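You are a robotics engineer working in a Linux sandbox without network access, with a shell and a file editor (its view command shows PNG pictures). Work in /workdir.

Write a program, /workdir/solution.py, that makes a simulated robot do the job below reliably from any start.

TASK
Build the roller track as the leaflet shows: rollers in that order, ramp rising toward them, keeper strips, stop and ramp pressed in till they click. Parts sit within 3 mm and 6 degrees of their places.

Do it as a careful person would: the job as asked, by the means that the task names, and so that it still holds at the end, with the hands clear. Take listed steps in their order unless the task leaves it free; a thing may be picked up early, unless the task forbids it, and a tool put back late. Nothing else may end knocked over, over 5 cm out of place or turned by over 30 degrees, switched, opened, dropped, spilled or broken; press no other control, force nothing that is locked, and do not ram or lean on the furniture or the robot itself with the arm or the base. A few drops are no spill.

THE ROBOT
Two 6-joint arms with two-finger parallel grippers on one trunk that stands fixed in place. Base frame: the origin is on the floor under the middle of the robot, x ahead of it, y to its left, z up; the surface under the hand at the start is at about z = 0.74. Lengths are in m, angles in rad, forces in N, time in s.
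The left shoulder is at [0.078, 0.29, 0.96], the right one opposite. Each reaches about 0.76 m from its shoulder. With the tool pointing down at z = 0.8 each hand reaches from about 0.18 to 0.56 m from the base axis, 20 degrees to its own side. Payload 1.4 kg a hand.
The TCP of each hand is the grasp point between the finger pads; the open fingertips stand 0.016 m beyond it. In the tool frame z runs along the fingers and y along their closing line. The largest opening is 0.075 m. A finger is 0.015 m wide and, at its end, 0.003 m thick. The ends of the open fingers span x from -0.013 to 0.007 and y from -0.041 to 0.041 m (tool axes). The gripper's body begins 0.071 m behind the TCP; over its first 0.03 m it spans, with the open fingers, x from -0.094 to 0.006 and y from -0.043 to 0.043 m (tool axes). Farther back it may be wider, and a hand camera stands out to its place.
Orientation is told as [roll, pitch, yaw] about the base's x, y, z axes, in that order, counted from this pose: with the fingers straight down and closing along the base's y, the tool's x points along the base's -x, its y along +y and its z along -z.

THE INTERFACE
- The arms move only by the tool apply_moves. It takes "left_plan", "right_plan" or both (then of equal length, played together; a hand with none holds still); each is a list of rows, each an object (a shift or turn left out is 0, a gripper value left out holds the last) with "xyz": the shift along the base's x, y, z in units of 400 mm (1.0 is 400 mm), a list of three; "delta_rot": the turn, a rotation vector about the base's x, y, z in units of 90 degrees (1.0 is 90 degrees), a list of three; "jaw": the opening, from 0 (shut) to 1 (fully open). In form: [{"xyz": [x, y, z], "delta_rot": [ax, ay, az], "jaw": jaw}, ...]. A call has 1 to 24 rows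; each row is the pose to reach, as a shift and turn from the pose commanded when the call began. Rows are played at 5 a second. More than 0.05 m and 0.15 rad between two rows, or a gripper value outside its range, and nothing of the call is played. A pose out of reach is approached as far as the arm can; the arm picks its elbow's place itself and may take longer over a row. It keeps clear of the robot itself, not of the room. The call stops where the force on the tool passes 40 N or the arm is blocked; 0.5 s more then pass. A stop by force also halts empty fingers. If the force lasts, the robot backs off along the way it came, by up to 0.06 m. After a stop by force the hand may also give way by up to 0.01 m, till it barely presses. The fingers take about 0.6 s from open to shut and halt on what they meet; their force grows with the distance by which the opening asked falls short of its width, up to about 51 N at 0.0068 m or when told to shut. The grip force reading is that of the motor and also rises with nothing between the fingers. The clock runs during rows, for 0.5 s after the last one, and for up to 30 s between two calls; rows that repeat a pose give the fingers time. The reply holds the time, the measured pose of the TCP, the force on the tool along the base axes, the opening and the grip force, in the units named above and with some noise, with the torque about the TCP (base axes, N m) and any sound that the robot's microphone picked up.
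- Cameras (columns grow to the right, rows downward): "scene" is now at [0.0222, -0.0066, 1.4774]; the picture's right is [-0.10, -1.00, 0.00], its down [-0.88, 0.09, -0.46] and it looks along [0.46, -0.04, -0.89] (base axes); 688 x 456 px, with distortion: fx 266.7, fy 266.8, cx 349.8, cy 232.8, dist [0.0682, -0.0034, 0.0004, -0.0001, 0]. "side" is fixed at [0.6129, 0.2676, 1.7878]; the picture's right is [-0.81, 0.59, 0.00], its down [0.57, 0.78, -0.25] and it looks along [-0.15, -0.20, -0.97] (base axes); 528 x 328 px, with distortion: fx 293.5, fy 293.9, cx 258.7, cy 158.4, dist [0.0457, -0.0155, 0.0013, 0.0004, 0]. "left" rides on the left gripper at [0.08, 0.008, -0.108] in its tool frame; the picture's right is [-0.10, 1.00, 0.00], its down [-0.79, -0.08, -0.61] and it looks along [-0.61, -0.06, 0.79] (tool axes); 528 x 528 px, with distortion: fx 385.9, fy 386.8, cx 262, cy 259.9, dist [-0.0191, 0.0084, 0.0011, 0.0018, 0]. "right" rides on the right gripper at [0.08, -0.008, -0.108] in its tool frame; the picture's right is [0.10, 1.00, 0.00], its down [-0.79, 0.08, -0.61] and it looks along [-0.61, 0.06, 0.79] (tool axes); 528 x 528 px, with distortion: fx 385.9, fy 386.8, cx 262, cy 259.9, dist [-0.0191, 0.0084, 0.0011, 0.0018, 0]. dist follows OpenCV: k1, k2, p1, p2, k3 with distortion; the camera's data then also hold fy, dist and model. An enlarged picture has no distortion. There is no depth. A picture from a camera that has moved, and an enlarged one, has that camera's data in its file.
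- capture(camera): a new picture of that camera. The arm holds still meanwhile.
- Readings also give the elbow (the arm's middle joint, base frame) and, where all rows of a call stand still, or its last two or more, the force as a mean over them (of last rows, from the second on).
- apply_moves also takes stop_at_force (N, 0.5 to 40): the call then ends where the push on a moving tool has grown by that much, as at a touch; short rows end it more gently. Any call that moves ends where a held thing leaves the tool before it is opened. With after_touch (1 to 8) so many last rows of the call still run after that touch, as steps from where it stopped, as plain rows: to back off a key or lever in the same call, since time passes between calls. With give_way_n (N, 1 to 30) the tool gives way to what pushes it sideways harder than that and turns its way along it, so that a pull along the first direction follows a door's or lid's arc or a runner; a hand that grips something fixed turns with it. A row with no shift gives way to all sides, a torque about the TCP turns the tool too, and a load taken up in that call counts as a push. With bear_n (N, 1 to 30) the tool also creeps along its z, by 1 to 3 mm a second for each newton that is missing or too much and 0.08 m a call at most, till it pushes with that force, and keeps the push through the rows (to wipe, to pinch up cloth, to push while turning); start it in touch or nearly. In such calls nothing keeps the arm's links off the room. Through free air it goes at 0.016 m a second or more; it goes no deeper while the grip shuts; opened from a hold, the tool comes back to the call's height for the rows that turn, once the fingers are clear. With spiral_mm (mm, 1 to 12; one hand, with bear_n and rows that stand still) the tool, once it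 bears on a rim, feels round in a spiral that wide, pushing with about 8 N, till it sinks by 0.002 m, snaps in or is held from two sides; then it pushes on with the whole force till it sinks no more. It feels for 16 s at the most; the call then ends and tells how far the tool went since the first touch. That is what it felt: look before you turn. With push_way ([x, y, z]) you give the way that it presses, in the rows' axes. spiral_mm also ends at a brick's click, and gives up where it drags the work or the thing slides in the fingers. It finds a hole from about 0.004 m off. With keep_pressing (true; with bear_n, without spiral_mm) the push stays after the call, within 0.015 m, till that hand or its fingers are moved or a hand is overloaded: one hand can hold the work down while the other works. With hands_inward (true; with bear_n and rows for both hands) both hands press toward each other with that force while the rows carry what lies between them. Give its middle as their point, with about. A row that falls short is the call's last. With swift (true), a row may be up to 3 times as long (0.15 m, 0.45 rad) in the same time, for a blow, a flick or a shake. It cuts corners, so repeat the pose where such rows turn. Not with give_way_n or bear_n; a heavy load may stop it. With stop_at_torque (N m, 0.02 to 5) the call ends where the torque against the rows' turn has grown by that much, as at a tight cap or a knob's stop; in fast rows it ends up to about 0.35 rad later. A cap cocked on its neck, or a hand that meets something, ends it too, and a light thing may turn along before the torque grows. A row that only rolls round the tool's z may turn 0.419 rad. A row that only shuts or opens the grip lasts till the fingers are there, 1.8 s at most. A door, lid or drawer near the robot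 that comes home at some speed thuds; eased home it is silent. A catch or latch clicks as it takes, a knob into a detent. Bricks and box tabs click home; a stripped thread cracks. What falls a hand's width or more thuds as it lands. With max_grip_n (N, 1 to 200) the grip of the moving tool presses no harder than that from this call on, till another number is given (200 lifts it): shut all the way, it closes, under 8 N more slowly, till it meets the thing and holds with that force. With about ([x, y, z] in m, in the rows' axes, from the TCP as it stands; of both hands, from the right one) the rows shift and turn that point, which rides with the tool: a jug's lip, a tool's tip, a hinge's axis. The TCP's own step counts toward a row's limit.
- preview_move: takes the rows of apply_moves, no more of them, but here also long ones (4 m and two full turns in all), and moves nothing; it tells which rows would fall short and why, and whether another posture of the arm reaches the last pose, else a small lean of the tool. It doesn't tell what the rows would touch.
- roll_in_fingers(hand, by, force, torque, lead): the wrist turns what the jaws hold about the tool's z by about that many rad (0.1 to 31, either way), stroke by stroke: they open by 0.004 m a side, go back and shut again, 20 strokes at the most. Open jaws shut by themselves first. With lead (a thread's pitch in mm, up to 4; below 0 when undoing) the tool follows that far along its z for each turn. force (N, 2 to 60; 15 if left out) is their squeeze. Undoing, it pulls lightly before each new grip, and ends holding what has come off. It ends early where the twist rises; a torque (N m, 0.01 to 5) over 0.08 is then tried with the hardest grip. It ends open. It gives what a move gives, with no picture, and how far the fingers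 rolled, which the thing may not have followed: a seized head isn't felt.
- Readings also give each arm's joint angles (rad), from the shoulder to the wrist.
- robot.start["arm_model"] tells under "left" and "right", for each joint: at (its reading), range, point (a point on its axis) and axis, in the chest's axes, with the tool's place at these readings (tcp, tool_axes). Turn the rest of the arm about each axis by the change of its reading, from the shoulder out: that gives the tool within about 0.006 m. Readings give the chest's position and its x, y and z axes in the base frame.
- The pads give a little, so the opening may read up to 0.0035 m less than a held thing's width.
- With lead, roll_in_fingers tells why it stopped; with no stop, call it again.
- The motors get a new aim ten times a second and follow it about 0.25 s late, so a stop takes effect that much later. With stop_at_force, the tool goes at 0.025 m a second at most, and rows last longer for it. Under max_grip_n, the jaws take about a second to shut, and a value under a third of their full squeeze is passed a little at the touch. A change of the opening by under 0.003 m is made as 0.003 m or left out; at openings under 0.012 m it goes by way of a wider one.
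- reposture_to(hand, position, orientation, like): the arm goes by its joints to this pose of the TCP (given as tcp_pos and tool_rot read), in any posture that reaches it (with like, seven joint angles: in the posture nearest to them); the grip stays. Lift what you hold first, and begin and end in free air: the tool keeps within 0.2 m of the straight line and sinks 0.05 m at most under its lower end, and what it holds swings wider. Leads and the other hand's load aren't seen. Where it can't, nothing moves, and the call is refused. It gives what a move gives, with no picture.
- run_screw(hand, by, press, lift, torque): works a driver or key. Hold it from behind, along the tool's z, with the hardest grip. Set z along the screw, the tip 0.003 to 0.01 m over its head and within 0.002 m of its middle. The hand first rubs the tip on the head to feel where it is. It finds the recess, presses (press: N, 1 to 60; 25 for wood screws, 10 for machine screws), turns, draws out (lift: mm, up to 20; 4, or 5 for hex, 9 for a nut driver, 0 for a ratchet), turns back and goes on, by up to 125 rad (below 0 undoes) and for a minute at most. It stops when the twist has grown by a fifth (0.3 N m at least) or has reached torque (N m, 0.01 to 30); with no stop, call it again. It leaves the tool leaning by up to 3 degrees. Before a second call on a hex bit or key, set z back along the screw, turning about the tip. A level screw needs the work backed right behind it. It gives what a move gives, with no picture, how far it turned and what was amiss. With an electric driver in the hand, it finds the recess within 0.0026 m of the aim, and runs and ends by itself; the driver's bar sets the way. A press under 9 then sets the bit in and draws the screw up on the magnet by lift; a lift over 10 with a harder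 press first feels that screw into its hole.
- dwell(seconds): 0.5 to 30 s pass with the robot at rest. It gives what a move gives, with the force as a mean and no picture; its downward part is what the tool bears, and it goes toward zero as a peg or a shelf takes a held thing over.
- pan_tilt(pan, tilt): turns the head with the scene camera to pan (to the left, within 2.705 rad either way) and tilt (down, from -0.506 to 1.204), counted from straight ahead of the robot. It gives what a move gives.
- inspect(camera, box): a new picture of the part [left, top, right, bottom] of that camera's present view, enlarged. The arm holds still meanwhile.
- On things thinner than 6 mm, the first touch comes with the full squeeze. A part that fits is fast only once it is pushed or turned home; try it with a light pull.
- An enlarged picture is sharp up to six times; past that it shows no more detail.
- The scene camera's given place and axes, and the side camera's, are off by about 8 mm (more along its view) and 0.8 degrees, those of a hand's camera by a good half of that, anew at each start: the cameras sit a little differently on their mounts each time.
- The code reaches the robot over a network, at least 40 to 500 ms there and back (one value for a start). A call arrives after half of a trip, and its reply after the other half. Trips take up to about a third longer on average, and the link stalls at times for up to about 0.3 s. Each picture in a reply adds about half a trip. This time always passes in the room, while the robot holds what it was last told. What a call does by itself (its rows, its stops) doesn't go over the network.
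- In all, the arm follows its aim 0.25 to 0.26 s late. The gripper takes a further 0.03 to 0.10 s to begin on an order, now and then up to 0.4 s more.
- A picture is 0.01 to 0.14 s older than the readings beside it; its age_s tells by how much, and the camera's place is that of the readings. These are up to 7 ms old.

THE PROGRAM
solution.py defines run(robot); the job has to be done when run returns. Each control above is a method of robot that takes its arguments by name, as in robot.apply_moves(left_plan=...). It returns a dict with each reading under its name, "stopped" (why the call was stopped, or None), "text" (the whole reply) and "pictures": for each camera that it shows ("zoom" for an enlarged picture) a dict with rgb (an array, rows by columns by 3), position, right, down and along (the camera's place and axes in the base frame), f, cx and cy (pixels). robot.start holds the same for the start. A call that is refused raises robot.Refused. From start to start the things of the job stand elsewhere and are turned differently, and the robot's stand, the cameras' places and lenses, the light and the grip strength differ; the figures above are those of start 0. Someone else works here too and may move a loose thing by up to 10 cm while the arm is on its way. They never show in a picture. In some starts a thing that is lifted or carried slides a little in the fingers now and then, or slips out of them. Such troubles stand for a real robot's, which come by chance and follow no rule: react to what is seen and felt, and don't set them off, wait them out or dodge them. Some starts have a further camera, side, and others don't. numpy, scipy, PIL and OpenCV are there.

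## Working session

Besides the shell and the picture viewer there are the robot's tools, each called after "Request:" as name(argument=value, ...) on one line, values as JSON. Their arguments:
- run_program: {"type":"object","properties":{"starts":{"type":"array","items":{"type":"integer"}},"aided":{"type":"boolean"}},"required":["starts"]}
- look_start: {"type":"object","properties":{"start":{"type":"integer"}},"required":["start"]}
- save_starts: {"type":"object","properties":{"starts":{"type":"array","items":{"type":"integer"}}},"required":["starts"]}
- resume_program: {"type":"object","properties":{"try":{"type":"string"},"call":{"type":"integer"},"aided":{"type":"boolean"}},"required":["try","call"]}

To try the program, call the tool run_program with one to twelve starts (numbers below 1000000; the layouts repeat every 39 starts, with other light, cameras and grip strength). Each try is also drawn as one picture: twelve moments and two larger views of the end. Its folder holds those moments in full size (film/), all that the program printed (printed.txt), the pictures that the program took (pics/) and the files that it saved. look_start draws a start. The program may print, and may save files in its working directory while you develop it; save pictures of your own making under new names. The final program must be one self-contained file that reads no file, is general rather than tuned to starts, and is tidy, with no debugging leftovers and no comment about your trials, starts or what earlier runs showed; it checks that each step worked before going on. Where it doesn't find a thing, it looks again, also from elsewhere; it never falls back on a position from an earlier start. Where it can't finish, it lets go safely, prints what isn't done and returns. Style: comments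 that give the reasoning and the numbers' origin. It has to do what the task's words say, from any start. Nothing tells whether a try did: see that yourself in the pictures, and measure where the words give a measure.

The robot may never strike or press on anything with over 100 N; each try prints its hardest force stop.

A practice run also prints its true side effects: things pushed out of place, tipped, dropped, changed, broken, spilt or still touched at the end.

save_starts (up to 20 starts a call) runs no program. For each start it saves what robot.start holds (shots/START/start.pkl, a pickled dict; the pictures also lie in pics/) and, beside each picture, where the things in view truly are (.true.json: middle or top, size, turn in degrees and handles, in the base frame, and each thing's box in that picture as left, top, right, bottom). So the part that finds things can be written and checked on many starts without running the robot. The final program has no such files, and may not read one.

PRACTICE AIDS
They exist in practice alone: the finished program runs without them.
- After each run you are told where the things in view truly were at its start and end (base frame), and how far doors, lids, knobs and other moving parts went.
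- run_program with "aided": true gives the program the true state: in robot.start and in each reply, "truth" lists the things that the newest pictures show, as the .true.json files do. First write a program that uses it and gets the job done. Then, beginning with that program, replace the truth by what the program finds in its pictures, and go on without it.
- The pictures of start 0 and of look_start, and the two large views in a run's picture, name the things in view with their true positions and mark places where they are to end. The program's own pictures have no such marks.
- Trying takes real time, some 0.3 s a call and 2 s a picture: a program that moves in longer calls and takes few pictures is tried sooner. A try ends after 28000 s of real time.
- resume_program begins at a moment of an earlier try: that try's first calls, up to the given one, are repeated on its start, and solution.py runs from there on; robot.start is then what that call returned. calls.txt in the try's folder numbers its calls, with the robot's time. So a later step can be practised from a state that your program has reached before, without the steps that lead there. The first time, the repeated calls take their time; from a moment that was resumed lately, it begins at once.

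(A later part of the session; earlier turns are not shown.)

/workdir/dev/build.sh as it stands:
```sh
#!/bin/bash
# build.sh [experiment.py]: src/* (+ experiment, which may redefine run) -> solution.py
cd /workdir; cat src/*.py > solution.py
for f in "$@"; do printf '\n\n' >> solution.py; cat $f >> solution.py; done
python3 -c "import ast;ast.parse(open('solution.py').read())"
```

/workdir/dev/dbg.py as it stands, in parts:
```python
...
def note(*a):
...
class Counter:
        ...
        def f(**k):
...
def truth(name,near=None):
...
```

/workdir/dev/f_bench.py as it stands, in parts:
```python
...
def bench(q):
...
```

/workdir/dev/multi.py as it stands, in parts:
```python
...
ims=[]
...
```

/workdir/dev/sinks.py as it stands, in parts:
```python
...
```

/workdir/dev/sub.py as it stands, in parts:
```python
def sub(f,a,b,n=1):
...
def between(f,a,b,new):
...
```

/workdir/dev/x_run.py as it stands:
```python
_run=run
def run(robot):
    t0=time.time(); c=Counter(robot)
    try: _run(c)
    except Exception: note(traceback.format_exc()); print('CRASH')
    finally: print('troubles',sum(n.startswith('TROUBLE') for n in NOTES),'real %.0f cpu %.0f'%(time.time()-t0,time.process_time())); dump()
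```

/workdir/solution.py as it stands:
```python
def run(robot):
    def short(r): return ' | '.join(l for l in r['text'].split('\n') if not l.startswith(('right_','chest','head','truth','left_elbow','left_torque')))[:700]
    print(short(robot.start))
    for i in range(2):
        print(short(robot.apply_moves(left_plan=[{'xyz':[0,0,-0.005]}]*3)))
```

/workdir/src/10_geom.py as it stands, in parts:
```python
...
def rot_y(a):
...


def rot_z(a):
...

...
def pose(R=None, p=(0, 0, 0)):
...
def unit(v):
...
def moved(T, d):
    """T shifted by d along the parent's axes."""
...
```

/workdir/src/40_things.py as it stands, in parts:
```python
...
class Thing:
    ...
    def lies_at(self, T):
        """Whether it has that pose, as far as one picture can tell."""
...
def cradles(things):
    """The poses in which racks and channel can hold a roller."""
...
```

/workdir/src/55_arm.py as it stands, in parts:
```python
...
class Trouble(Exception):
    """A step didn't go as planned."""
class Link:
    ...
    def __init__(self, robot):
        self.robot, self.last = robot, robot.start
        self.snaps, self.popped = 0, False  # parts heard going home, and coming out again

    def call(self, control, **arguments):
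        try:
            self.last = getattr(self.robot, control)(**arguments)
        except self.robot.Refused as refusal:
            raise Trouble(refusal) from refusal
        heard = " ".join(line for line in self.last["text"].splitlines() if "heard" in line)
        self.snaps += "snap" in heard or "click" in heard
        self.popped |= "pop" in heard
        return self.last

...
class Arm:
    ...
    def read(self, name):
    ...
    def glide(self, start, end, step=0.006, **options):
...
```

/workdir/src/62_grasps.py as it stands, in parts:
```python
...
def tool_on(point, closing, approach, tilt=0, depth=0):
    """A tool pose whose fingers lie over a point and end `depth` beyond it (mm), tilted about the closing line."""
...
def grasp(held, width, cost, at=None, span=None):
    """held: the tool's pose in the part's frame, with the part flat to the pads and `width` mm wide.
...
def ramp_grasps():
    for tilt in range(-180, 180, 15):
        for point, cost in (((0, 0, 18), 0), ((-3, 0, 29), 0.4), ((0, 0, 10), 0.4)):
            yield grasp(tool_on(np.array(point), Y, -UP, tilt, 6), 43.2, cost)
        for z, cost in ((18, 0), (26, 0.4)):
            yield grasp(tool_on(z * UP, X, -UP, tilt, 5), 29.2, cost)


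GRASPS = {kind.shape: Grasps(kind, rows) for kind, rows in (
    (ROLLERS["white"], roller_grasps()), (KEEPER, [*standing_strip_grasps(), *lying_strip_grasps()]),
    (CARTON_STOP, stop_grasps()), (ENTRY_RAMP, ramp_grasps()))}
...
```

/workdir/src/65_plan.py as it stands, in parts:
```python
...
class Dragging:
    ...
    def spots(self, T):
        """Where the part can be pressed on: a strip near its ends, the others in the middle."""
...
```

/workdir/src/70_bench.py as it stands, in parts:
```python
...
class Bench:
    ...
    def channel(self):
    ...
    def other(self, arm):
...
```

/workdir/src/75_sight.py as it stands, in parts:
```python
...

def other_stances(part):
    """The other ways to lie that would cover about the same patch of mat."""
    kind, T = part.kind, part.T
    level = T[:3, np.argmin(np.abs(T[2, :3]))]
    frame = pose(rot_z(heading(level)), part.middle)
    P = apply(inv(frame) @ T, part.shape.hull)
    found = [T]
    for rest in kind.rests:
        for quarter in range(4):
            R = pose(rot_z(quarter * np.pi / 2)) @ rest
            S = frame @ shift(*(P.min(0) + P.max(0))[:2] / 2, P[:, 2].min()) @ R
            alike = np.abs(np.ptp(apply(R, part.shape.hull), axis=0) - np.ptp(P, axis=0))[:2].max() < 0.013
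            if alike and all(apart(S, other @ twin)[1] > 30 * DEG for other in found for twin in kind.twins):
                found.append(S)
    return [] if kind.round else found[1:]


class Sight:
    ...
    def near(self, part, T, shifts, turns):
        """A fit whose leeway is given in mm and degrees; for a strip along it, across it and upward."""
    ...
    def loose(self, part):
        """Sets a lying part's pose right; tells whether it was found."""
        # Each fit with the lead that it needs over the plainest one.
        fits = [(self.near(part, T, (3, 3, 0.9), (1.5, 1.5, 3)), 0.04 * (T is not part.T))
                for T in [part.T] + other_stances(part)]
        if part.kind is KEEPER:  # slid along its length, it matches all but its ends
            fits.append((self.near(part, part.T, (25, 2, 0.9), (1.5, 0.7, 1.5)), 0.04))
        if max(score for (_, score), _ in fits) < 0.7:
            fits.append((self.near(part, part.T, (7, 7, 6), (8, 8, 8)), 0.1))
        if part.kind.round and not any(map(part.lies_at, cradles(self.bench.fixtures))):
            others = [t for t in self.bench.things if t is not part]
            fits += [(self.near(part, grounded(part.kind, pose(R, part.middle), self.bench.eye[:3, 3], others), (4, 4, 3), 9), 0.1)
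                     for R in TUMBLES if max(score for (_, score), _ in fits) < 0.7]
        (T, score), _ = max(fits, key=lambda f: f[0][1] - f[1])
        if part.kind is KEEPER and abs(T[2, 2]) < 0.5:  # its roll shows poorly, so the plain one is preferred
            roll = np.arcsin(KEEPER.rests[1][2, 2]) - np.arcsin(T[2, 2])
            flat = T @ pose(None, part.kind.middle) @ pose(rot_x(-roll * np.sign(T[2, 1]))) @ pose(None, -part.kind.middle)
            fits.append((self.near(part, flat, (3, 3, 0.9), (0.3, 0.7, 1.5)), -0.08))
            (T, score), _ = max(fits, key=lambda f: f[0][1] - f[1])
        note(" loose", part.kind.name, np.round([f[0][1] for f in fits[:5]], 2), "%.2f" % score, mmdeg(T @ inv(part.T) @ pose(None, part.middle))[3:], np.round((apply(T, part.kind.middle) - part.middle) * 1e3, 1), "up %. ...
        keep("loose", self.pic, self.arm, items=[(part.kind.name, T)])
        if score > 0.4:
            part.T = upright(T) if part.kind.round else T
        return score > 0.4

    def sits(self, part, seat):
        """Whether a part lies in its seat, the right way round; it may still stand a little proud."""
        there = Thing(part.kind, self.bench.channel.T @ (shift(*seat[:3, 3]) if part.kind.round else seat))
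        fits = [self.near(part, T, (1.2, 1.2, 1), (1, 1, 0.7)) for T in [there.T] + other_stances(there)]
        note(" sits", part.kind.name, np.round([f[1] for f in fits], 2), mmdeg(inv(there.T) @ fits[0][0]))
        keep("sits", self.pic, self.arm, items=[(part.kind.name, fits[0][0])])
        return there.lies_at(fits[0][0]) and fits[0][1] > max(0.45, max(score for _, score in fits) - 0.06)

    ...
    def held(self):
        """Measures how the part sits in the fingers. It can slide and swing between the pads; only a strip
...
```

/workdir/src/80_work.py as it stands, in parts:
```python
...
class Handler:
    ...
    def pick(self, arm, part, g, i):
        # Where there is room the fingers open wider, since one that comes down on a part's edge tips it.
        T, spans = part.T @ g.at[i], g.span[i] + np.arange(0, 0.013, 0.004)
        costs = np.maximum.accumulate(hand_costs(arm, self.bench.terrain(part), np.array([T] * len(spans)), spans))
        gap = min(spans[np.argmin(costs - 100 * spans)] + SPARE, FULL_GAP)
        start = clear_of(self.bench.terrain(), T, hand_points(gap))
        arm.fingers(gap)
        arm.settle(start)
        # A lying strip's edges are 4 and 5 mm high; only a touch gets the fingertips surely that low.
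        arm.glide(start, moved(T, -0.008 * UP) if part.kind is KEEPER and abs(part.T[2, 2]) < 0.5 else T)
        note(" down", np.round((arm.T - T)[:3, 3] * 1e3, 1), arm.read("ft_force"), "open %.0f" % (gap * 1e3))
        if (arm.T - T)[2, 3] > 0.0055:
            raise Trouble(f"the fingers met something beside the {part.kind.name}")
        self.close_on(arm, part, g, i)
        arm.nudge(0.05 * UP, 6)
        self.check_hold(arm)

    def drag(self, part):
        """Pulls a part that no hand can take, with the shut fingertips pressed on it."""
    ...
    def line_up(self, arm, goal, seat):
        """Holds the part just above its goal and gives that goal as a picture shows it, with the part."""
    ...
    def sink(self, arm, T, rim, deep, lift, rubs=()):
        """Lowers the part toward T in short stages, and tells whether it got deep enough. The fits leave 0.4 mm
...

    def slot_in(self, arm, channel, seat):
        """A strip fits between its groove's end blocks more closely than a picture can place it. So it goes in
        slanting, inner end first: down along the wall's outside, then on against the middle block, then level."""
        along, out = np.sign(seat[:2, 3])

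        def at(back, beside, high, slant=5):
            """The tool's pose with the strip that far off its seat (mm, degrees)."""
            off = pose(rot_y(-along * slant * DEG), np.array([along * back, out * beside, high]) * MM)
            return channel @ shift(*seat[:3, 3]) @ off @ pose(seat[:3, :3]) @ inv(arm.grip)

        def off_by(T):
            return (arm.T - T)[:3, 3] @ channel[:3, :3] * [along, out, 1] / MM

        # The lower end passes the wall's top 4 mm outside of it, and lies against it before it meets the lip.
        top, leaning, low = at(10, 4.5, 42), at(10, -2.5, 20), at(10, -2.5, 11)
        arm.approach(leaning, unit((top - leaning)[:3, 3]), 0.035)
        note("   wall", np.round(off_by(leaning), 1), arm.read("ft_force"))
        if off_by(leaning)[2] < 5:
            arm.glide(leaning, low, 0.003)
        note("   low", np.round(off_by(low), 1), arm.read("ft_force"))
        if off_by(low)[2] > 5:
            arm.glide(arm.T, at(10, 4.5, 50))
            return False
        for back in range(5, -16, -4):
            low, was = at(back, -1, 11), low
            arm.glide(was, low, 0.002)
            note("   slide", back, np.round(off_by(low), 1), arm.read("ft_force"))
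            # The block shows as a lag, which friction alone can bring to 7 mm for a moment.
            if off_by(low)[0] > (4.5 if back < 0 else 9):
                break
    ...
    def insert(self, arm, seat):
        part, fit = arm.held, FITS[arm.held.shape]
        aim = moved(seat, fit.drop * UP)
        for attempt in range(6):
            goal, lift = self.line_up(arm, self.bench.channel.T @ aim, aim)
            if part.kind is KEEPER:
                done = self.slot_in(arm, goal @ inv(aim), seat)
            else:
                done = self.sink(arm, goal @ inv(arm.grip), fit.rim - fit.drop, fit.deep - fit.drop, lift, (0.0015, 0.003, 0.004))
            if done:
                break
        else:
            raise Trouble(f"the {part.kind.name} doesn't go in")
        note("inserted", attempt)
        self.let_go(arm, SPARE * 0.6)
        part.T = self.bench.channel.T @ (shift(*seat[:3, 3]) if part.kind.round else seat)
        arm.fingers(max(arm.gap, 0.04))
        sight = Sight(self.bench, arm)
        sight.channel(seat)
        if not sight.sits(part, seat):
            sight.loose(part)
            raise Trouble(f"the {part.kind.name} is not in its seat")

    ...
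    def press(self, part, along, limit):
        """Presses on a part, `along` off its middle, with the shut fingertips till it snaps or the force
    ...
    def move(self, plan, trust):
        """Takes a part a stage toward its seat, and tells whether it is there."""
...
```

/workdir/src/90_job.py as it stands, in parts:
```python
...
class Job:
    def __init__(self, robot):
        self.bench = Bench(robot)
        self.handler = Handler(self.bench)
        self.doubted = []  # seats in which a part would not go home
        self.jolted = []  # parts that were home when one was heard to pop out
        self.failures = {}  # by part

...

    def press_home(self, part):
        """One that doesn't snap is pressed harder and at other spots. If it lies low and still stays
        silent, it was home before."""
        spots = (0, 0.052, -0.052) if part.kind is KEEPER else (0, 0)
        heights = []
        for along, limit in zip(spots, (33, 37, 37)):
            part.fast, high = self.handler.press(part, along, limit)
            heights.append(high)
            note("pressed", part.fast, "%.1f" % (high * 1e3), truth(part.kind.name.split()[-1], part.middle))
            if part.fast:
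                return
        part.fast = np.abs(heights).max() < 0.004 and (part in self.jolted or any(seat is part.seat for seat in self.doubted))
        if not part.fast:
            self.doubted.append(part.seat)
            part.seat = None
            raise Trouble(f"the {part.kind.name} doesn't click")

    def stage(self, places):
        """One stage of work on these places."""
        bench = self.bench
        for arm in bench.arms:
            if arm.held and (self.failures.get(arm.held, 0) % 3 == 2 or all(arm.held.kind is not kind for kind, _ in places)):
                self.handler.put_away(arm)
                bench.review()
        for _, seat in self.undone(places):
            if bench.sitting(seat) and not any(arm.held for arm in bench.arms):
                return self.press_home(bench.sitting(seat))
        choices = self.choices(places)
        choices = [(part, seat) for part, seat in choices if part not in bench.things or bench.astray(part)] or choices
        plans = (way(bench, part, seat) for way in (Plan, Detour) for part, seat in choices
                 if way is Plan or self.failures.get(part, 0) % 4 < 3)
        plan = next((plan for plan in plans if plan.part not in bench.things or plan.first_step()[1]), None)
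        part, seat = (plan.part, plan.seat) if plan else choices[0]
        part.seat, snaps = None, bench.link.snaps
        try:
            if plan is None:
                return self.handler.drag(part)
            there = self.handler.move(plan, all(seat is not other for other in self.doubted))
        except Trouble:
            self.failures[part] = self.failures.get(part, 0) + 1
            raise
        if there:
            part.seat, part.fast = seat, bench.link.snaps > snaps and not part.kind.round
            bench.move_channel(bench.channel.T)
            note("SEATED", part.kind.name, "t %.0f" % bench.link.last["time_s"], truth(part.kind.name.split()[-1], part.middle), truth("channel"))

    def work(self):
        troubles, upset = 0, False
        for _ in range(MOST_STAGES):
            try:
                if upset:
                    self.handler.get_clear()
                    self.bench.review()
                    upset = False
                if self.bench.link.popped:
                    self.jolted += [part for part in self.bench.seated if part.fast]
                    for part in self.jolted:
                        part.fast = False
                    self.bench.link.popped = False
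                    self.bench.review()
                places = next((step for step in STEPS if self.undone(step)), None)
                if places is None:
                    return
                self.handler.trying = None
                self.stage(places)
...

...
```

View /tmp/m.png

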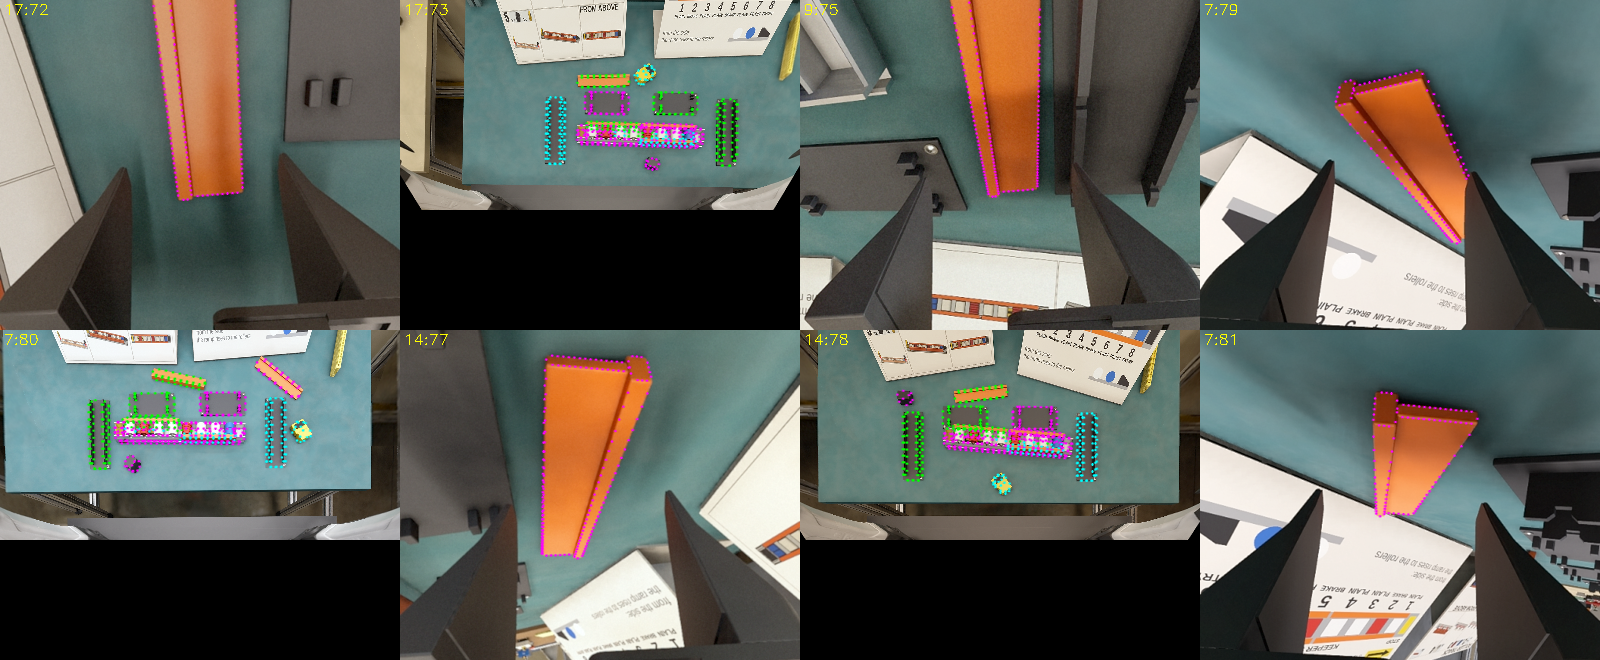

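```bash
cd /workdir; f(){ sed -n "$2,$3p" runs/035_start$1/notes.txt | grep -v "channel again" | sed 's/review .*(.\(ram\)/review ..\1/' | cut -c1-210; echo ----; }; f 7 76 102; f 9 78 88; f 9 136 148; f 6 361 365; f 7 774 780; sed -n 175,311p src/65_plan.py
```

```text
   sink -5 [-0.6 -0.7 -0.3] [0.  0.2 3.7]
inserted 0
 channel 0.79 [ 0.3  0.5  0.6  0.   0.  -0.1]
 sits blue roller [0.64] [ 0.  -0.4  0.1 -0.9 -0.  -0.2]
   #29 sits call 153
pick red roller right cost 15.1 [ 0.604 -0.285  0.763] w40 tip[-4  0 11] dir[ 0.34  0.   -0.94] lean0
  settle right 0 [ 0.2  0.8 -1.4] 0.38
 loose red roller [0.54 0.65] [0.8 0.  0.4] [ 22.8  -1.2 -17.8] up 89.2
   #30 loose call 161
TROUBLE no way to take the red roller
 review ..ram', 0.93)]
   #31 view call 174
pick red roller right cost 16.0 [ 0.604 -0.285  0.763] w40 tip[-7  0  9] dir[ 0.64  0.   -0.77] lean0
  settle right 0 [ 1.3 -0.3  0.7] 0.17
 loose red roller [0.62 0.63] [-0.3 -0.  -0.1] [ 0.2  0.2 -1.2] up 89.7
   #32 loose call 179
  settle right 1 [-0.9 -0.2  0.7] 0.20
 down [-0.  -1.7 -1.5] [-0.4  1.1  1.7] open 60
 gap 39.0 of 40.0 force 58
 held 0.30 gap 39.0 False
   #33 held call 186
TROUBLE the red roller slipped
 review ..ram', 0.95)]
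   #34 view call 198
next rest cost 6.9 [0.497 0.05  0.765]
----
  settle right 0 [ 0.6 -0.8 -2. ] 0.24
 loose red roller [0.54 0.48] [-1.5 -0.  -2.5] [-0.2  0.4 -2.4] up 88.5
   #28 loose call 153
  settle right 2 [-0.4  1.1 -0. ] 0.11
 down [-1.  -1.  -1.9] [-0.6  0.1  0.9] open 60
 gap 45.1 of 40.0 force 59
TROUBLE the fingers missed the red roller
 review ..ram', 0.84)]
   #29 view call 171
pick red roller right cost 4.1 [ 0.595 -0.488  0.763] w40 tip[-6  0 10] dir[ 0.5   0.   -0.87] lean0
----
 loose white roller [0.62 0.63] [0.1 0.  0.1] [0.  0.6 0.2] up 89.9
   #39 loose call 231
  settle left 1 [-0.1  0.1 -0.8] 0.07
 down [-1.  -0.3 -2.6] [-4.1  1.6  0.6] open 60
 gap 38.9 of 40.0 force 58
 held 0.66 gap 38.9 [-0.2  0.1 -0.2 -0.1 -0.   0.1]
   #40 held call 238
next goal cost 1000.0 [ 0.491 -0.107  0.765]
put away white roller [0.36  0.    0.783] 0.1
TROUBLE no way on for the white roller
 review ..ram', 0.84)]
   #41 view call 257
----
pressed False 7.2 [([0.415, 0.162, 0.767], 90.0, 6)]
TROUBLE the keeper strip doesn't click
   >> 498 apply_moves left hand out of reach, approached as far as the arm can: row 9 (row 9: joint 4 at its end (1 is at the shoulder); short by 0.01 m and 0.017 rad)
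TROUBLE a pose is out of reach
 regained [ 0.2 -0.6  0.1  0.1  0.1 -0. ]
----
   press 45 [-7.2  2.6 -3.1] [ 0.  -1.5 18.7]
   press 52 [-9.2  3.6 -5. ] [-0.7 -0.9 27.1]
pressed False -0.8 [([0.473, 0.169, 0.762], -91.0, 0)]
press keeper strip left 0.0 [ 0.  0. -1.]
   >> 1089 apply_moves left hand out of reach, approached as far as the arm can: row 1 (row 1: joint 4 at its end (1 is at the shoulder); short by 0.025 m and 0.035 rad)
TROUBLE a pose is out of reach
 regained [-0.4 -0.2  0.2  0.1  0.   0. ]
----
    def best(self):
        """The first of the pulls, four at most, that end with the part easiest to take."""
        if self.part.kind.round and any(map(self.part.lies_at, cradles(self.bench.fixtures))):
            raise Trouble("a roller in its cradle can't be taken")
        starts, best = [(0.0, self.part.T, None)], (NEVER, None)
        for depth in range(4):
            ends = [(spent + cost, way[3], first or way) for spent, T, first in starts for cost, way in self.ways(T)]
            ends.sort(key=lambda end: end[0] + 30 * self.lack(end[1]))
            for spent, T, first in ends[:20] + ends[20::1 + len(ends) // 25]:
                best = min(best, (spent + self.taking_cost(T), first), key=lambda b: b[0])
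            note(" drag depth", depth, len(ends), "%.1f" % best[0])
            if best[0] < 14 + 8 * depth:
                break
            starts = []
            for end in ends:
                if len(starts) < 5 and all(np.dot(apart(end[1], other[1]), (1, 0.1)) > 0.04 + 0.02 * depth for other in starts):
                    starts.append(end)
        if best[1] is None:
            raise Trouble(f"no hand reaches the {self.part.kind.name}")
        return best[1]


def goal_costs(arm, terrain, T, width):
    """From an upright hand the camera sees best whether a part lies over its place."""
    return hand_costs(arm, terrain, T, width, SPARE / 2) + 8 * (1 + T[:, 2, 2])


def rough_costs(bench, kind, parts, seats):
    """What it costs to bring each of the parts to each of the seats, with no other part in the way."""
    g, terrain = GRASPS[kind.shape], bench.terrain(*bench.parts)
    goals = [bench.channel.T @ moved(seat, FITS[kind.shape].drop * UP) for seat in seats]
    takes = np.array([[hand_costs(arm, terrain, p.T @ g.at, g.span) + g.cost + 1 for arm in bench.arms] for p in parts])
    puts = np.array([[np.min([goal_costs(arm, terrain, T @ twin @ g.held, g.width) for twin in kind.twins], axis=0)
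                      for arm in bench.arms] for T in goals])
    straight = (takes[:, None] + puts).min((2, 3))
    passed = (takes.min(2)[:, None] + puts.min(2)[:, ::-1]).min(2) + (NEVER if kind.round else 8)
    there = [[p.lies_at(bench.channel.T @ seat) for seat in seats] for p in parts]
    return np.where(there, 0.0, np.minimum(np.minimum(straight, passed), 30.0))


class Plan:
    """The cheapest ways to get a part to one of its goals: straight, by setting it down and taking
    it anew, or from hand to hand. A stop on the way is (what, the part's pose there, cost)."""

    def __init__(self, bench, part, seat):
        self.bench, self.arms, self.part, self.seat = bench, bench.arms, part, seat
        self.grasps, self.terrain = GRASPS[part.shape], bench.terrain(part)
        goal = bench.channel.T @ moved(seat, FITS[part.shape].drop * UP)
        self.stops = [("goal", goal @ twin, 0.0) for twin in part.kind.twins]
        self.takers = self.onward = None

    def widen(self):
        """Takes in the stops on the way, for up to two changes of grip."""
        g, kind = self.grasps, self.part.kind
        self.stops += [("rest", T, 5.0) for T in self.bench.resting_places(self.part, self.terrain)]
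        if not kind.round:
            self.stops += [("air", T, 5.0) for T in meeting_places(kind)]
        self.takers = i = taking_hands(self.part.shape)[0]
        # For each arm, stop and taking grasp: the cost from there on.
        self.onward = np.full((2, len(self.stops), len(i)), NEVER)
        there = [self.stop_costs(k, g.held[i], g.width[i]) for k in (0, 1)]
        for _ in range(2):
            self.onward = np.array([c + g.cost[i] + self.to_go(k, g.held[i], g.width[i], c).min(0) for k, c in enumerate(there)])

    def stop_costs(self, k, held, widths):
        """What it costs arm k to stand at each stop, with each of these grasps."""
        arm, rows = self.arms[k], []
        for what, T, cost in self.stops:
            tools = T @ held
            if what == "air":
                wrist = carried(tools, -WRIST_TO_TCP[None])[:, 0] - apply(T, self.part.kind.middle)
                low = carried(tools, HAND_HULL)[..., 2].min(1) < TABLE + 0.07
                costs = reach_costs(arm, tools, widths + 3 * SPARE) + NEVER * (low | (wrist[:, 1] * SIDE[arm.hand] < 0.02))
                i = np.flatnonzero(costs < NEVER)
                costs[i] += NEVER * (arm.leeway(tools[i] @ shift(0, 0, -STAND_OFF), widths[i] + 3 * SPARE) < 0)
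                rows.append(cost / 2 + costs)
            elif what == "rest":
                rows.append(cost / 2 + hand_costs(arm, self.terrain, tools, widths, SPARE / 2))
            else:
                rows.append(goal_costs(arm, self.terrain, tools, widths))
        return np.array(rows)

    def to_go(self, k, held, widths, there=None):
        """For each stop and each of these grasps of arm k, the cost of all that remains if that stop is next."""
        total = self.stop_costs(k, held, widths) if there is None else there.copy()
        if self.stops[-1][0] == "air":
            meet = np.array([meeting_costs(self.part.shape, tuple(T.ravel()), w) for T, w in zip(held, widths)])
        for s, (what, _, _) in enumerate(self.stops):
            if what == "rest":
                total[s] += self.onward[:, s].min()
            elif what == "air":
                good = self.onward[1 - k, s] < NEVER
                total[s] += (meet[:, good] + self.onward[1 - k, s, good]).min(1, initial=NEVER)
        return total

    def first_step(self):
        """From where the part lies: the cost of the whole way, the arm that takes it, and the grasp."""
        g, best = self.grasps, (NEVER, None, None)
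        for k, arm in enumerate(self.arms):
            costs = hand_costs(arm, self.terrain, self.part.T @ g.at, g.span) + g.cost
            i = np.argsort(costs)[:min((costs < NEVER).sum(), 250)]
            if len(i):
                costs = costs[i] + self.to_go(k, g.held[i], g.width[i]).min(0)
                best = min(best, (costs.min(), arm, i[costs.argmin()]), key=lambda b: b[0])
        if best[0] > 6 and self.onward is None:  # a stop on the way costs that much at least
            self.widen()
            return self.first_step()
        return best

    def next_stop(self, arm):
        """For the part as the arm now holds it: what comes next (None: nothing will do), the part's pose
        there, and the other hand's grasp."""
        # Fingers that hold a roller too deep land on the walls, and it drops the last bit.
        k, held = self.arms.index(arm), inv(arm.grip) @ shift(0, 0, -0.003 * self.part.kind.round)
        total = self.to_go(k, held[None], np.array([arm.width]))[:, 0]
        if total.min() > 8 and self.onward is None:
            self.widen()
            return self.next_stop(arm)
        what, T, _ = self.stops[total.argmin()]
        note("next", what, "cost %.1f" % total.min(), np.round(T[:3, 3], 3))
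        if total.min() >= NEVER or what != "air":
            return what if total.min() < NEVER else None, T, None
        costs = meeting_costs(self.part.shape, tuple(held.ravel()), arm.width) + self.onward[1 - k, total.argmin()]
        return what, T, self.takers[costs.argmin()]


class Detour(Plan):
    """For a part that lies so that no grasp leads on to its seat: any grasp will do to get it to the free mat."""

    def first_step(self):
        g = self.grasps = ACROSS_DRUM if self.part.kind.round else self.grasps
        costs = np.array([hand_costs(arm, self.terrain, self.part.T @ g.at, g.span) + g.cost for arm in self.arms])
        k, i = np.unravel_index(costs.argmin(), costs.shape)
        return costs[k, i], self.arms[k] if costs[k, i] < NEVER else None, i

    def next_stop(self, arm):
        return None, None, None
```

```bash
cd /workdir; python3 dev/multi.py 035 7:30 7:32 7:33 9:28 9:30 9:39 9:40 7:35; grep -h "loose red\|loose blue" runs/035_start*/notes.txt | cut -c1-110 | awk '{print}' | sort -t']' -k2 | head -14
```

```text
 loose blue roller [0.01 0.28] [ -0.6 -10.5  18.4] [-2.3 12.   5.1] up 79.5
 loose blue roller [-0.02  0.3 ] [ -0.7 -13.5  13.4] [-2.2 14.5  1.7] up 76.5
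 loose red roller [0.6  0.62] [ 0.   0.3 -0.5] [-0.7 -1.6 -0.5] up 89.7
 loose blue roller [-0.14  0.17] [ 0.   0.7 -5.8] [-0.2  5.8 11.6] up 89.3
 loose red roller [0.56 0.59] [ 0.   0.8 -1. ] [ 1.8 -1.   0.4] up 89.2
 loose blue roller [0.67 0.67] [ 0.  -0.2 -0. ] [-1.1  0.7 -1. ] up 89.8
 loose blue roller [0.49 0.54] [ 0.  -1.7 -1.1] [-0.1  0.3  1. ] up 88.3
 loose blue roller [0.13 0.16] [ 0.1  1.2 -2.9] [7.5 5.4 0.8] up 88.8
 loose blue roller [0.12 0.15] [ 0.1  1.3 -2.7] [7.8 4.6 0.2] up 88.7
 loose blue roller [0.08 0.14] [ 0.1  1.5 -3.5] [7.3 1.6 0.9] up 88.5
 loose blue roller [0.12 0.19] [ 0.1  1.8 -0.7] [7.2 3.2 0.6] up 88.2
 loose blue roller [0.88] [ 0.1 -0.   0.4] [-1.4  1.   0.8] up 89.9
 loose blue roller [-0.12  0.14] [ 0.2  3.3 -1.2] [-0.8  0.5 12.6] up 86.7
 loose red roller [0.78] [ 0.3 -0.   0.3] [ 0.7 -0.3  0.9] up 89.7
```

View /tmp/m.png

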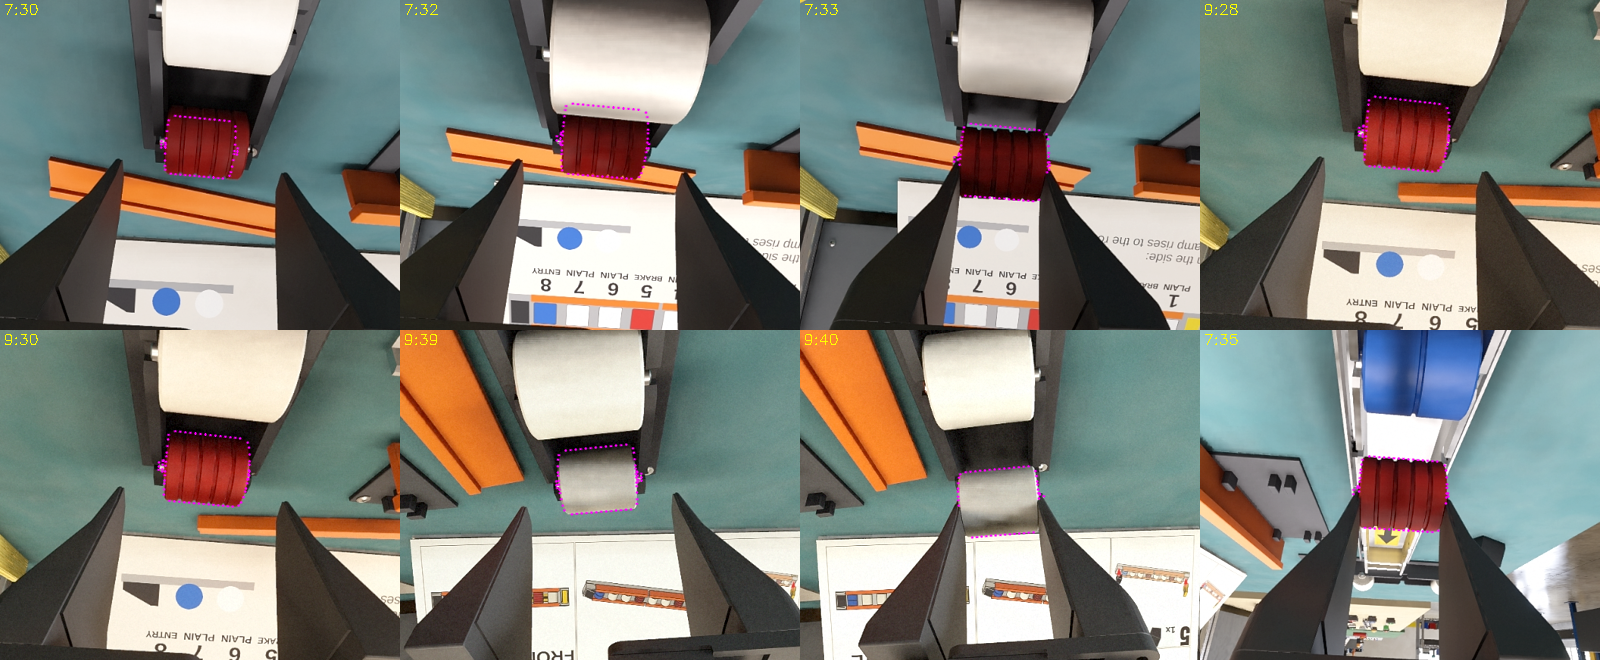

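```bash
cd /workdir; cp -r src dev/old/src_ctx9; cat > /tmp/e.py <<'E'
exec(open('/workdir/dev/sub.py').read())
# 1
sub('75','''def other_stances(part):
    """The other ways to lie that would cover about the same patch of mat."""''','''def other_stances(part, within):
    """The other ways to lie that would cover the same patch of mat, to within that much."""''')
sub('75',"np.ptp(P, axis=0))[:2].max() < 0.013","np.ptp(P, axis=0))[:2].max() < within")
sub('75',"[part.T] + other_stances(part)]","[part.T] + other_stances(part, 0.013)]")
sub('75',"[there.T] + other_stances(there)]","[there.T] + other_stances(there, 0.003)]")
# 7
sub('75','''        if max(score for (_, score), _ in fits) < 0.7:
            fits.append((self.near(part, part.T, (7, 7, 6), (8, 8, 8)), 0.1))
        if part.kind.round and not any(map(part.lies_at, cradles(self.bench.fixtures))):''','''        cradled = part.kind.round and any(map(part.lies_at, cradles(self.bench.fixtures)))
        if max(score for (_, score), _ in fits) < (0.45 if cradled else 0.7):  # a cradle shades and hides a roller
            fits.append((self.near(part, part.T, (7, 7, 6), (8, 8, 8)), 0.1))
        if part.kind.round and not cradled:''')
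# 2
sub('55','''        self.snaps, self.popped = 0, False  # parts heard going home, and coming out again''','''        self.snaps = self.pops = 0  # how many parts were heard going home, and coming out again''')
sub('55','''        self.snaps += "snap" in heard or "click" in heard
        self.popped |= "pop" in heard''','''        self.snaps += heard.count("snap") + heard.count("click")
        self.pops += heard.count("pop")''')
sub('90','''        self.jolted = []  # parts that were home when one was heard to pop out
''','''        self.pops = 0  # those that have been seen to
''')
between('90','''    def press_home(self, part):''','''    def stage(self, places):''','''    def press_home(self, part):
        """One that doesn't snap is pressed harder and at other spots. If it lies low and still stays silent,
        it was home before, given that a snap is unaccounted for or that putting it in anew hasn't helped."""
        link, heights = self.bench.link, []
        for along, limit in zip((0, 0.052, -0.052) if part.kind is KEEPER else (0, 0), (33, 37, 37)):
            part.fast, high = self.handler.press(part, along, limit)
            heights.append(high)
            note("pressed", part.fast, "%.1f" % (high * 1e3), truth(part.kind.name.split()[-1], part.middle))
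            if part.fast:
                return
        heard = link.snaps - link.pops > sum(other.fast for other in self.bench.seated)
        part.fast = np.abs(heights).max() < 0.004 and (heard or any(seat is part.seat for seat in self.doubted))
        if not part.fast:
            self.doubted.append(part.seat)
            part.seat = None
            raise Trouble(f"the {part.kind.name} doesn't click")

''')
sub('90','''                if self.bench.link.popped:
                    self.jolted += [part for part in self.bench.seated if part.fast]
                    for part in self.jolted:
                        part.fast = False
                    self.bench.link.popped = False
''','''                if self.bench.link.pops > self.pops:  # the sound doesn't tell which part came out
                    self.pops = self.bench.link.pops
                    for part in self.bench.seated:
                        part.fast = False
''')
# 3
sub('90','''            if plan is None:
                return self.handler.drag(part)
            there = self.handler.move(plan, all(seat is not other for other in self.doubted))
''','''            if plan is None and not part.lies_at(bench.channel.T @ seat):
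                return self.handler.drag(part)
            there = plan is None or self.handler.move(plan, all(seat is not other for other in self.doubted))
''')
sub('62','''            yield grasp(tool_on(z * UP, X, -UP, tilt, 5), 29.2, cost)
''','''            yield grasp(tool_on(z * UP, X, -UP, tilt, 5), 29.2, cost)
    # By as much as stands out of its pocket, in case it has to come out again.
    yield grasp(tool_on(30 * UP, X, -UP, 0, 5), 29.2, 3)
    yield grasp(tool_on(np.array([-6, 0, 36]), Y, -UP, 0, 4), 43.2, 4)
''')
# 4, 5
sub('80','''        for attempt in range(6):
            goal, lift = self.line_up(arm, self.bench.channel.T @ aim, aim)
            if part.kind is KEEPER:
                done = self.slot_in(arm, goal @ inv(aim), seat)
            else:
                done = self.sink(arm, goal @ inv(arm.grip), fit.rim - fit.drop, fit.deep - fit.drop, lift, (0.0015, 0.003, 0.004))
''','''        # The camera tells least how a long part points, and how far off a small one is. So these are varied.
        for attempt, (skew, nearer) in enumerate(((1, 0), (2.2, 1.7), (0, -1.7), (1, 3.2), (2.2, -3.2), (-1, 0))):
            goal, lift = self.line_up(arm, self.bench.channel.T @ aim, aim)
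            if part.kind is KEEPER:
                done = self.slot_in(arm, goal @ inv(aim), seat, skew)
            else:
                T = goal @ inv(arm.grip)
                T = moved(T, nearer * MM * unit(np.cross(UP, T[:3, 1])))
                done = self.sink(arm, T, fit.rim - fit.drop, fit.deep - fit.drop, lift, (0.0015, 0.003))
''')
sub('80','''    def slot_in(self, arm, channel, seat):''','''    def slot_in(self, arm, channel, seat, skew):''')
sub('80','''        slanting, inner end first: down along the wall's outside, then on against the middle block, then level."""''','''        slanting, inner end first: down along the wall's outside, then on against the middle block, then level.
        At first its upper end is swung out by `skew` degrees, so that it is the lower one that finds the wall."""''')
sub('80','''        def at(back, beside, high, slant=5):
            """The tool's pose with the strip that far off its seat (mm, degrees)."""
            off = pose(rot_y(-along * slant * DEG), np.array([along * back, out * beside, high]) * MM)
''','''        def at(back, beside, high, slant=5, skew=0):
            """The tool's pose with the strip that far off its seat (mm, degrees)."""
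            off = pose(rot_z(along * out * skew * DEG) @ rot_y(-along * slant * DEG),
                       np.array([along * back, out * (beside + 100 * skew * DEG), high]) * MM)
''')
sub('80','''at(10, 4.5, 42), at(10, -2.5, 20), at(10, -2.5, 11)''','''[at(10, beside, high, 5, skew) for beside, high in ((4.5, 42), (-2.5, 20), (-2.5, 11))]''')
sub('80','''        if off_by(low)[2] > 5:
            arm.glide(arm.T, at(10, 4.5, 50))''','''        if off_by(low)[2] > 5 or off_by(low)[1] > 7:  # on the lip, or outside of it
            arm.glide(arm.T, at(10, 4.5, 50))''')
# 6
sub('80','''        arm.glide(start, moved(T, -0.008 * UP) if part.kind is KEEPER and abs(part.T[2, 2]) < 0.5 else T)
''','''        lower = 0.008 * (part.kind is KEEPER and abs(part.T[2, 2]) < 0.5)
        arm.glide(start, moved(T, -lower * UP))
''')
sub('80',"if (arm.T - T)[2, 3] > 0.0055:","if (arm.T - T)[2, 3] > max(0.0055, lower):")
E
python3 /tmp/e.py; cat dev/sub.py; grep -n "popped\|jolted" src/*.py; cat dev/x_drop0.py | head -60
```

```text
def sub(f,a,b,n=1):
    f=f if f.startswith('/') else __import__('glob').glob('/workdir/src/'+f+'*')[0] if f[0].isdigit() else '/workdir/'+f
    s=open(f).read(); assert a in s,(f,a); open(f,'w').write(s.replace(a,b) if n==0 else s.replace(a,b,n))
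def between(f,a,b,new):
    f=__import__('glob').glob('/workdir/src/'+f+'*')[0]
    s=open(f).read(); i=s.index(a); j=s.index(b,i) if b else len(s); open(f,'w').write(s[:i]+new+s[j:])
def run(robot):
    c=Counter(robot); rng=np.random.default_rng(int(abs(robot.start['left_tcp_pos'][0])*1e5))
    try:
        job=Job(c); job.prepare(); b=job.bench; h=job.handler; checkpoint(b,'cal')
        xs=list(rng.permutation([-.17,-.085,0,.085,.17]))
        for part in sorted([p for p in b.parts if p.kind.round and p.middle[2]<TABLE+.024],key=lambda p:'white' not in p.kind.name):
            if not xs: break
            try:
                g=GRASPS[ROLLER]; ter=b.terrain(part)
                cs=[hand_costs(a,ter,part.T@g.at,g.span)+g.cost for a in b.arms]; k,i=np.unravel_index(np.argmin(cs),np.shape(cs)); arm=b.arms[k]
                opts=[x for x in xs if (apply(b.channel.T,[x,0,0])[1])*SIDE[arm.hand]>-.1]
                if not opts or np.min(cs)>20: continue
                x=opts[0]; xs.remove(x)
                T=part.T@g.at[i]; b.park(b.other(arm)); hover=moved(clear_of(b.terrain(),T,hand_points(FULL_GAP)),.012*UP)
                arm.travel(moved(hover,RUN_UP*UP),b.terrain(),jaw=FULL_GAP); arm.settle(hover,tries=1); Sight(b,arm).loose(part); h.pick(arm,part,g,i)
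                P=b.channel.T@pose(rot_z(rng.uniform(-.6,.6)),[x+rng.uniform(-.02,.02),rng.uniform(-.02,.02),rng.uniform(.075,.1)])
                Ts=[P@tw@inv(arm.grip) for tw in SPINS]; T=max(Ts,key=lambda T:min(arm.leeway(T),.3)-abs(T[2,2]+1)*3)
                arm.travel(T,b.terrain()); arm.fingers(.05); arm.held=None; arm.fingers(FULL_GAP); arm.nudge(.02*UP,3)
                b.link.call('dwell',seconds=2); part.T=moved(P,(TABLE+.04-P[2,3])*UP)
                s=Sight(b,arm); keep('drop',s.pic,arm,items=[(part.kind.name,part.T)],drop=P)
                v=b.overview(); v.at=b.eye; keep('view',v,items=[(t.kind.name,t.T) for t in b.things],drop=P)
                tr=truth(part.kind.name.split()[-1],part.middle); note('DROP',part.kind.name,np.round(apply(inv(b.channel.T),tr[0][0])*1e3),tr,np.round((inv(b.channel.T)@P)[:3,3]*1e3))
                part.T=pose(part.T[:3,:3],tr[0][0])
            except Trouble as e: note('TROUBLE',e); h.get_clear()
    except Exception: note(traceback.format_exc()); print('CRASH')
    finally: dump()
```

```bash
cd /workdir; cat > dev/x_inject.py <<'E'
_play=Arm.play; INJ=dict(n=0,rng=None,most=4,p=0.16)
def _inj(arm,aims,jaw=None,may_stop=False,**o):
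    if INJ['rng'] is None: INJ['rng']=np.random.default_rng(int(abs(arm.link.robot.start['left_tcp_pos'][0])*1e5)+7)
    rng=INJ['rng']; import inspect as _i; callers=[f.function for f in _i.stack()[1:5]]
    if arm.held and jaw is None and 'travel' in callers and len(aims)>4 and 'put_away' not in callers and INJ['n']<INJ['most'] and rng.random()<INJ['p']:
        INJ['n']+=1; k=int(rng.integers(1,len(aims)))
        _play(arm,aims[:k]); note('INJECT',arm.held.kind.name,np.round(arm.T[:3,3],3))
        _play(arm,[arm.aim]*2,min(arm.gap+0.03,FULL_GAP)); arm.link.call('dwell',seconds=0.5); _play(arm,[arm.aim]*3,0.0)
        raise Trouble('injected: the held thing left the tool')
    return _play(arm,aims,jaw,may_stop,**o)
Arm.play=_inj
E
dev/build.sh dev/dbg.py dev/x_inject.py dev/x_run.py; python3 -c "
import solution" && echo ok; cat dev/sum.sh
```

```text
ok
#!/bin/bash
# sum.sh dir : compact story
grep -E "^(TROUBLE|SEATED|pressed|CHECKPOINT|pick|drag|inserted|put away|to |Trace|[A-Za-z]*Error)|>>" $1/notes.txt | grep -v "heard: snap" | sed -e 's/ \[(\[.*//; s/keeper //; s/ lean0//; s/  */ /g; s/\[ /[/g; s/CHECKPOINT/CP/' | grep -v "^inserted 0" | cut -c1-${2:-130} | uniq -c | sed -e 's/^ *1 //'
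```

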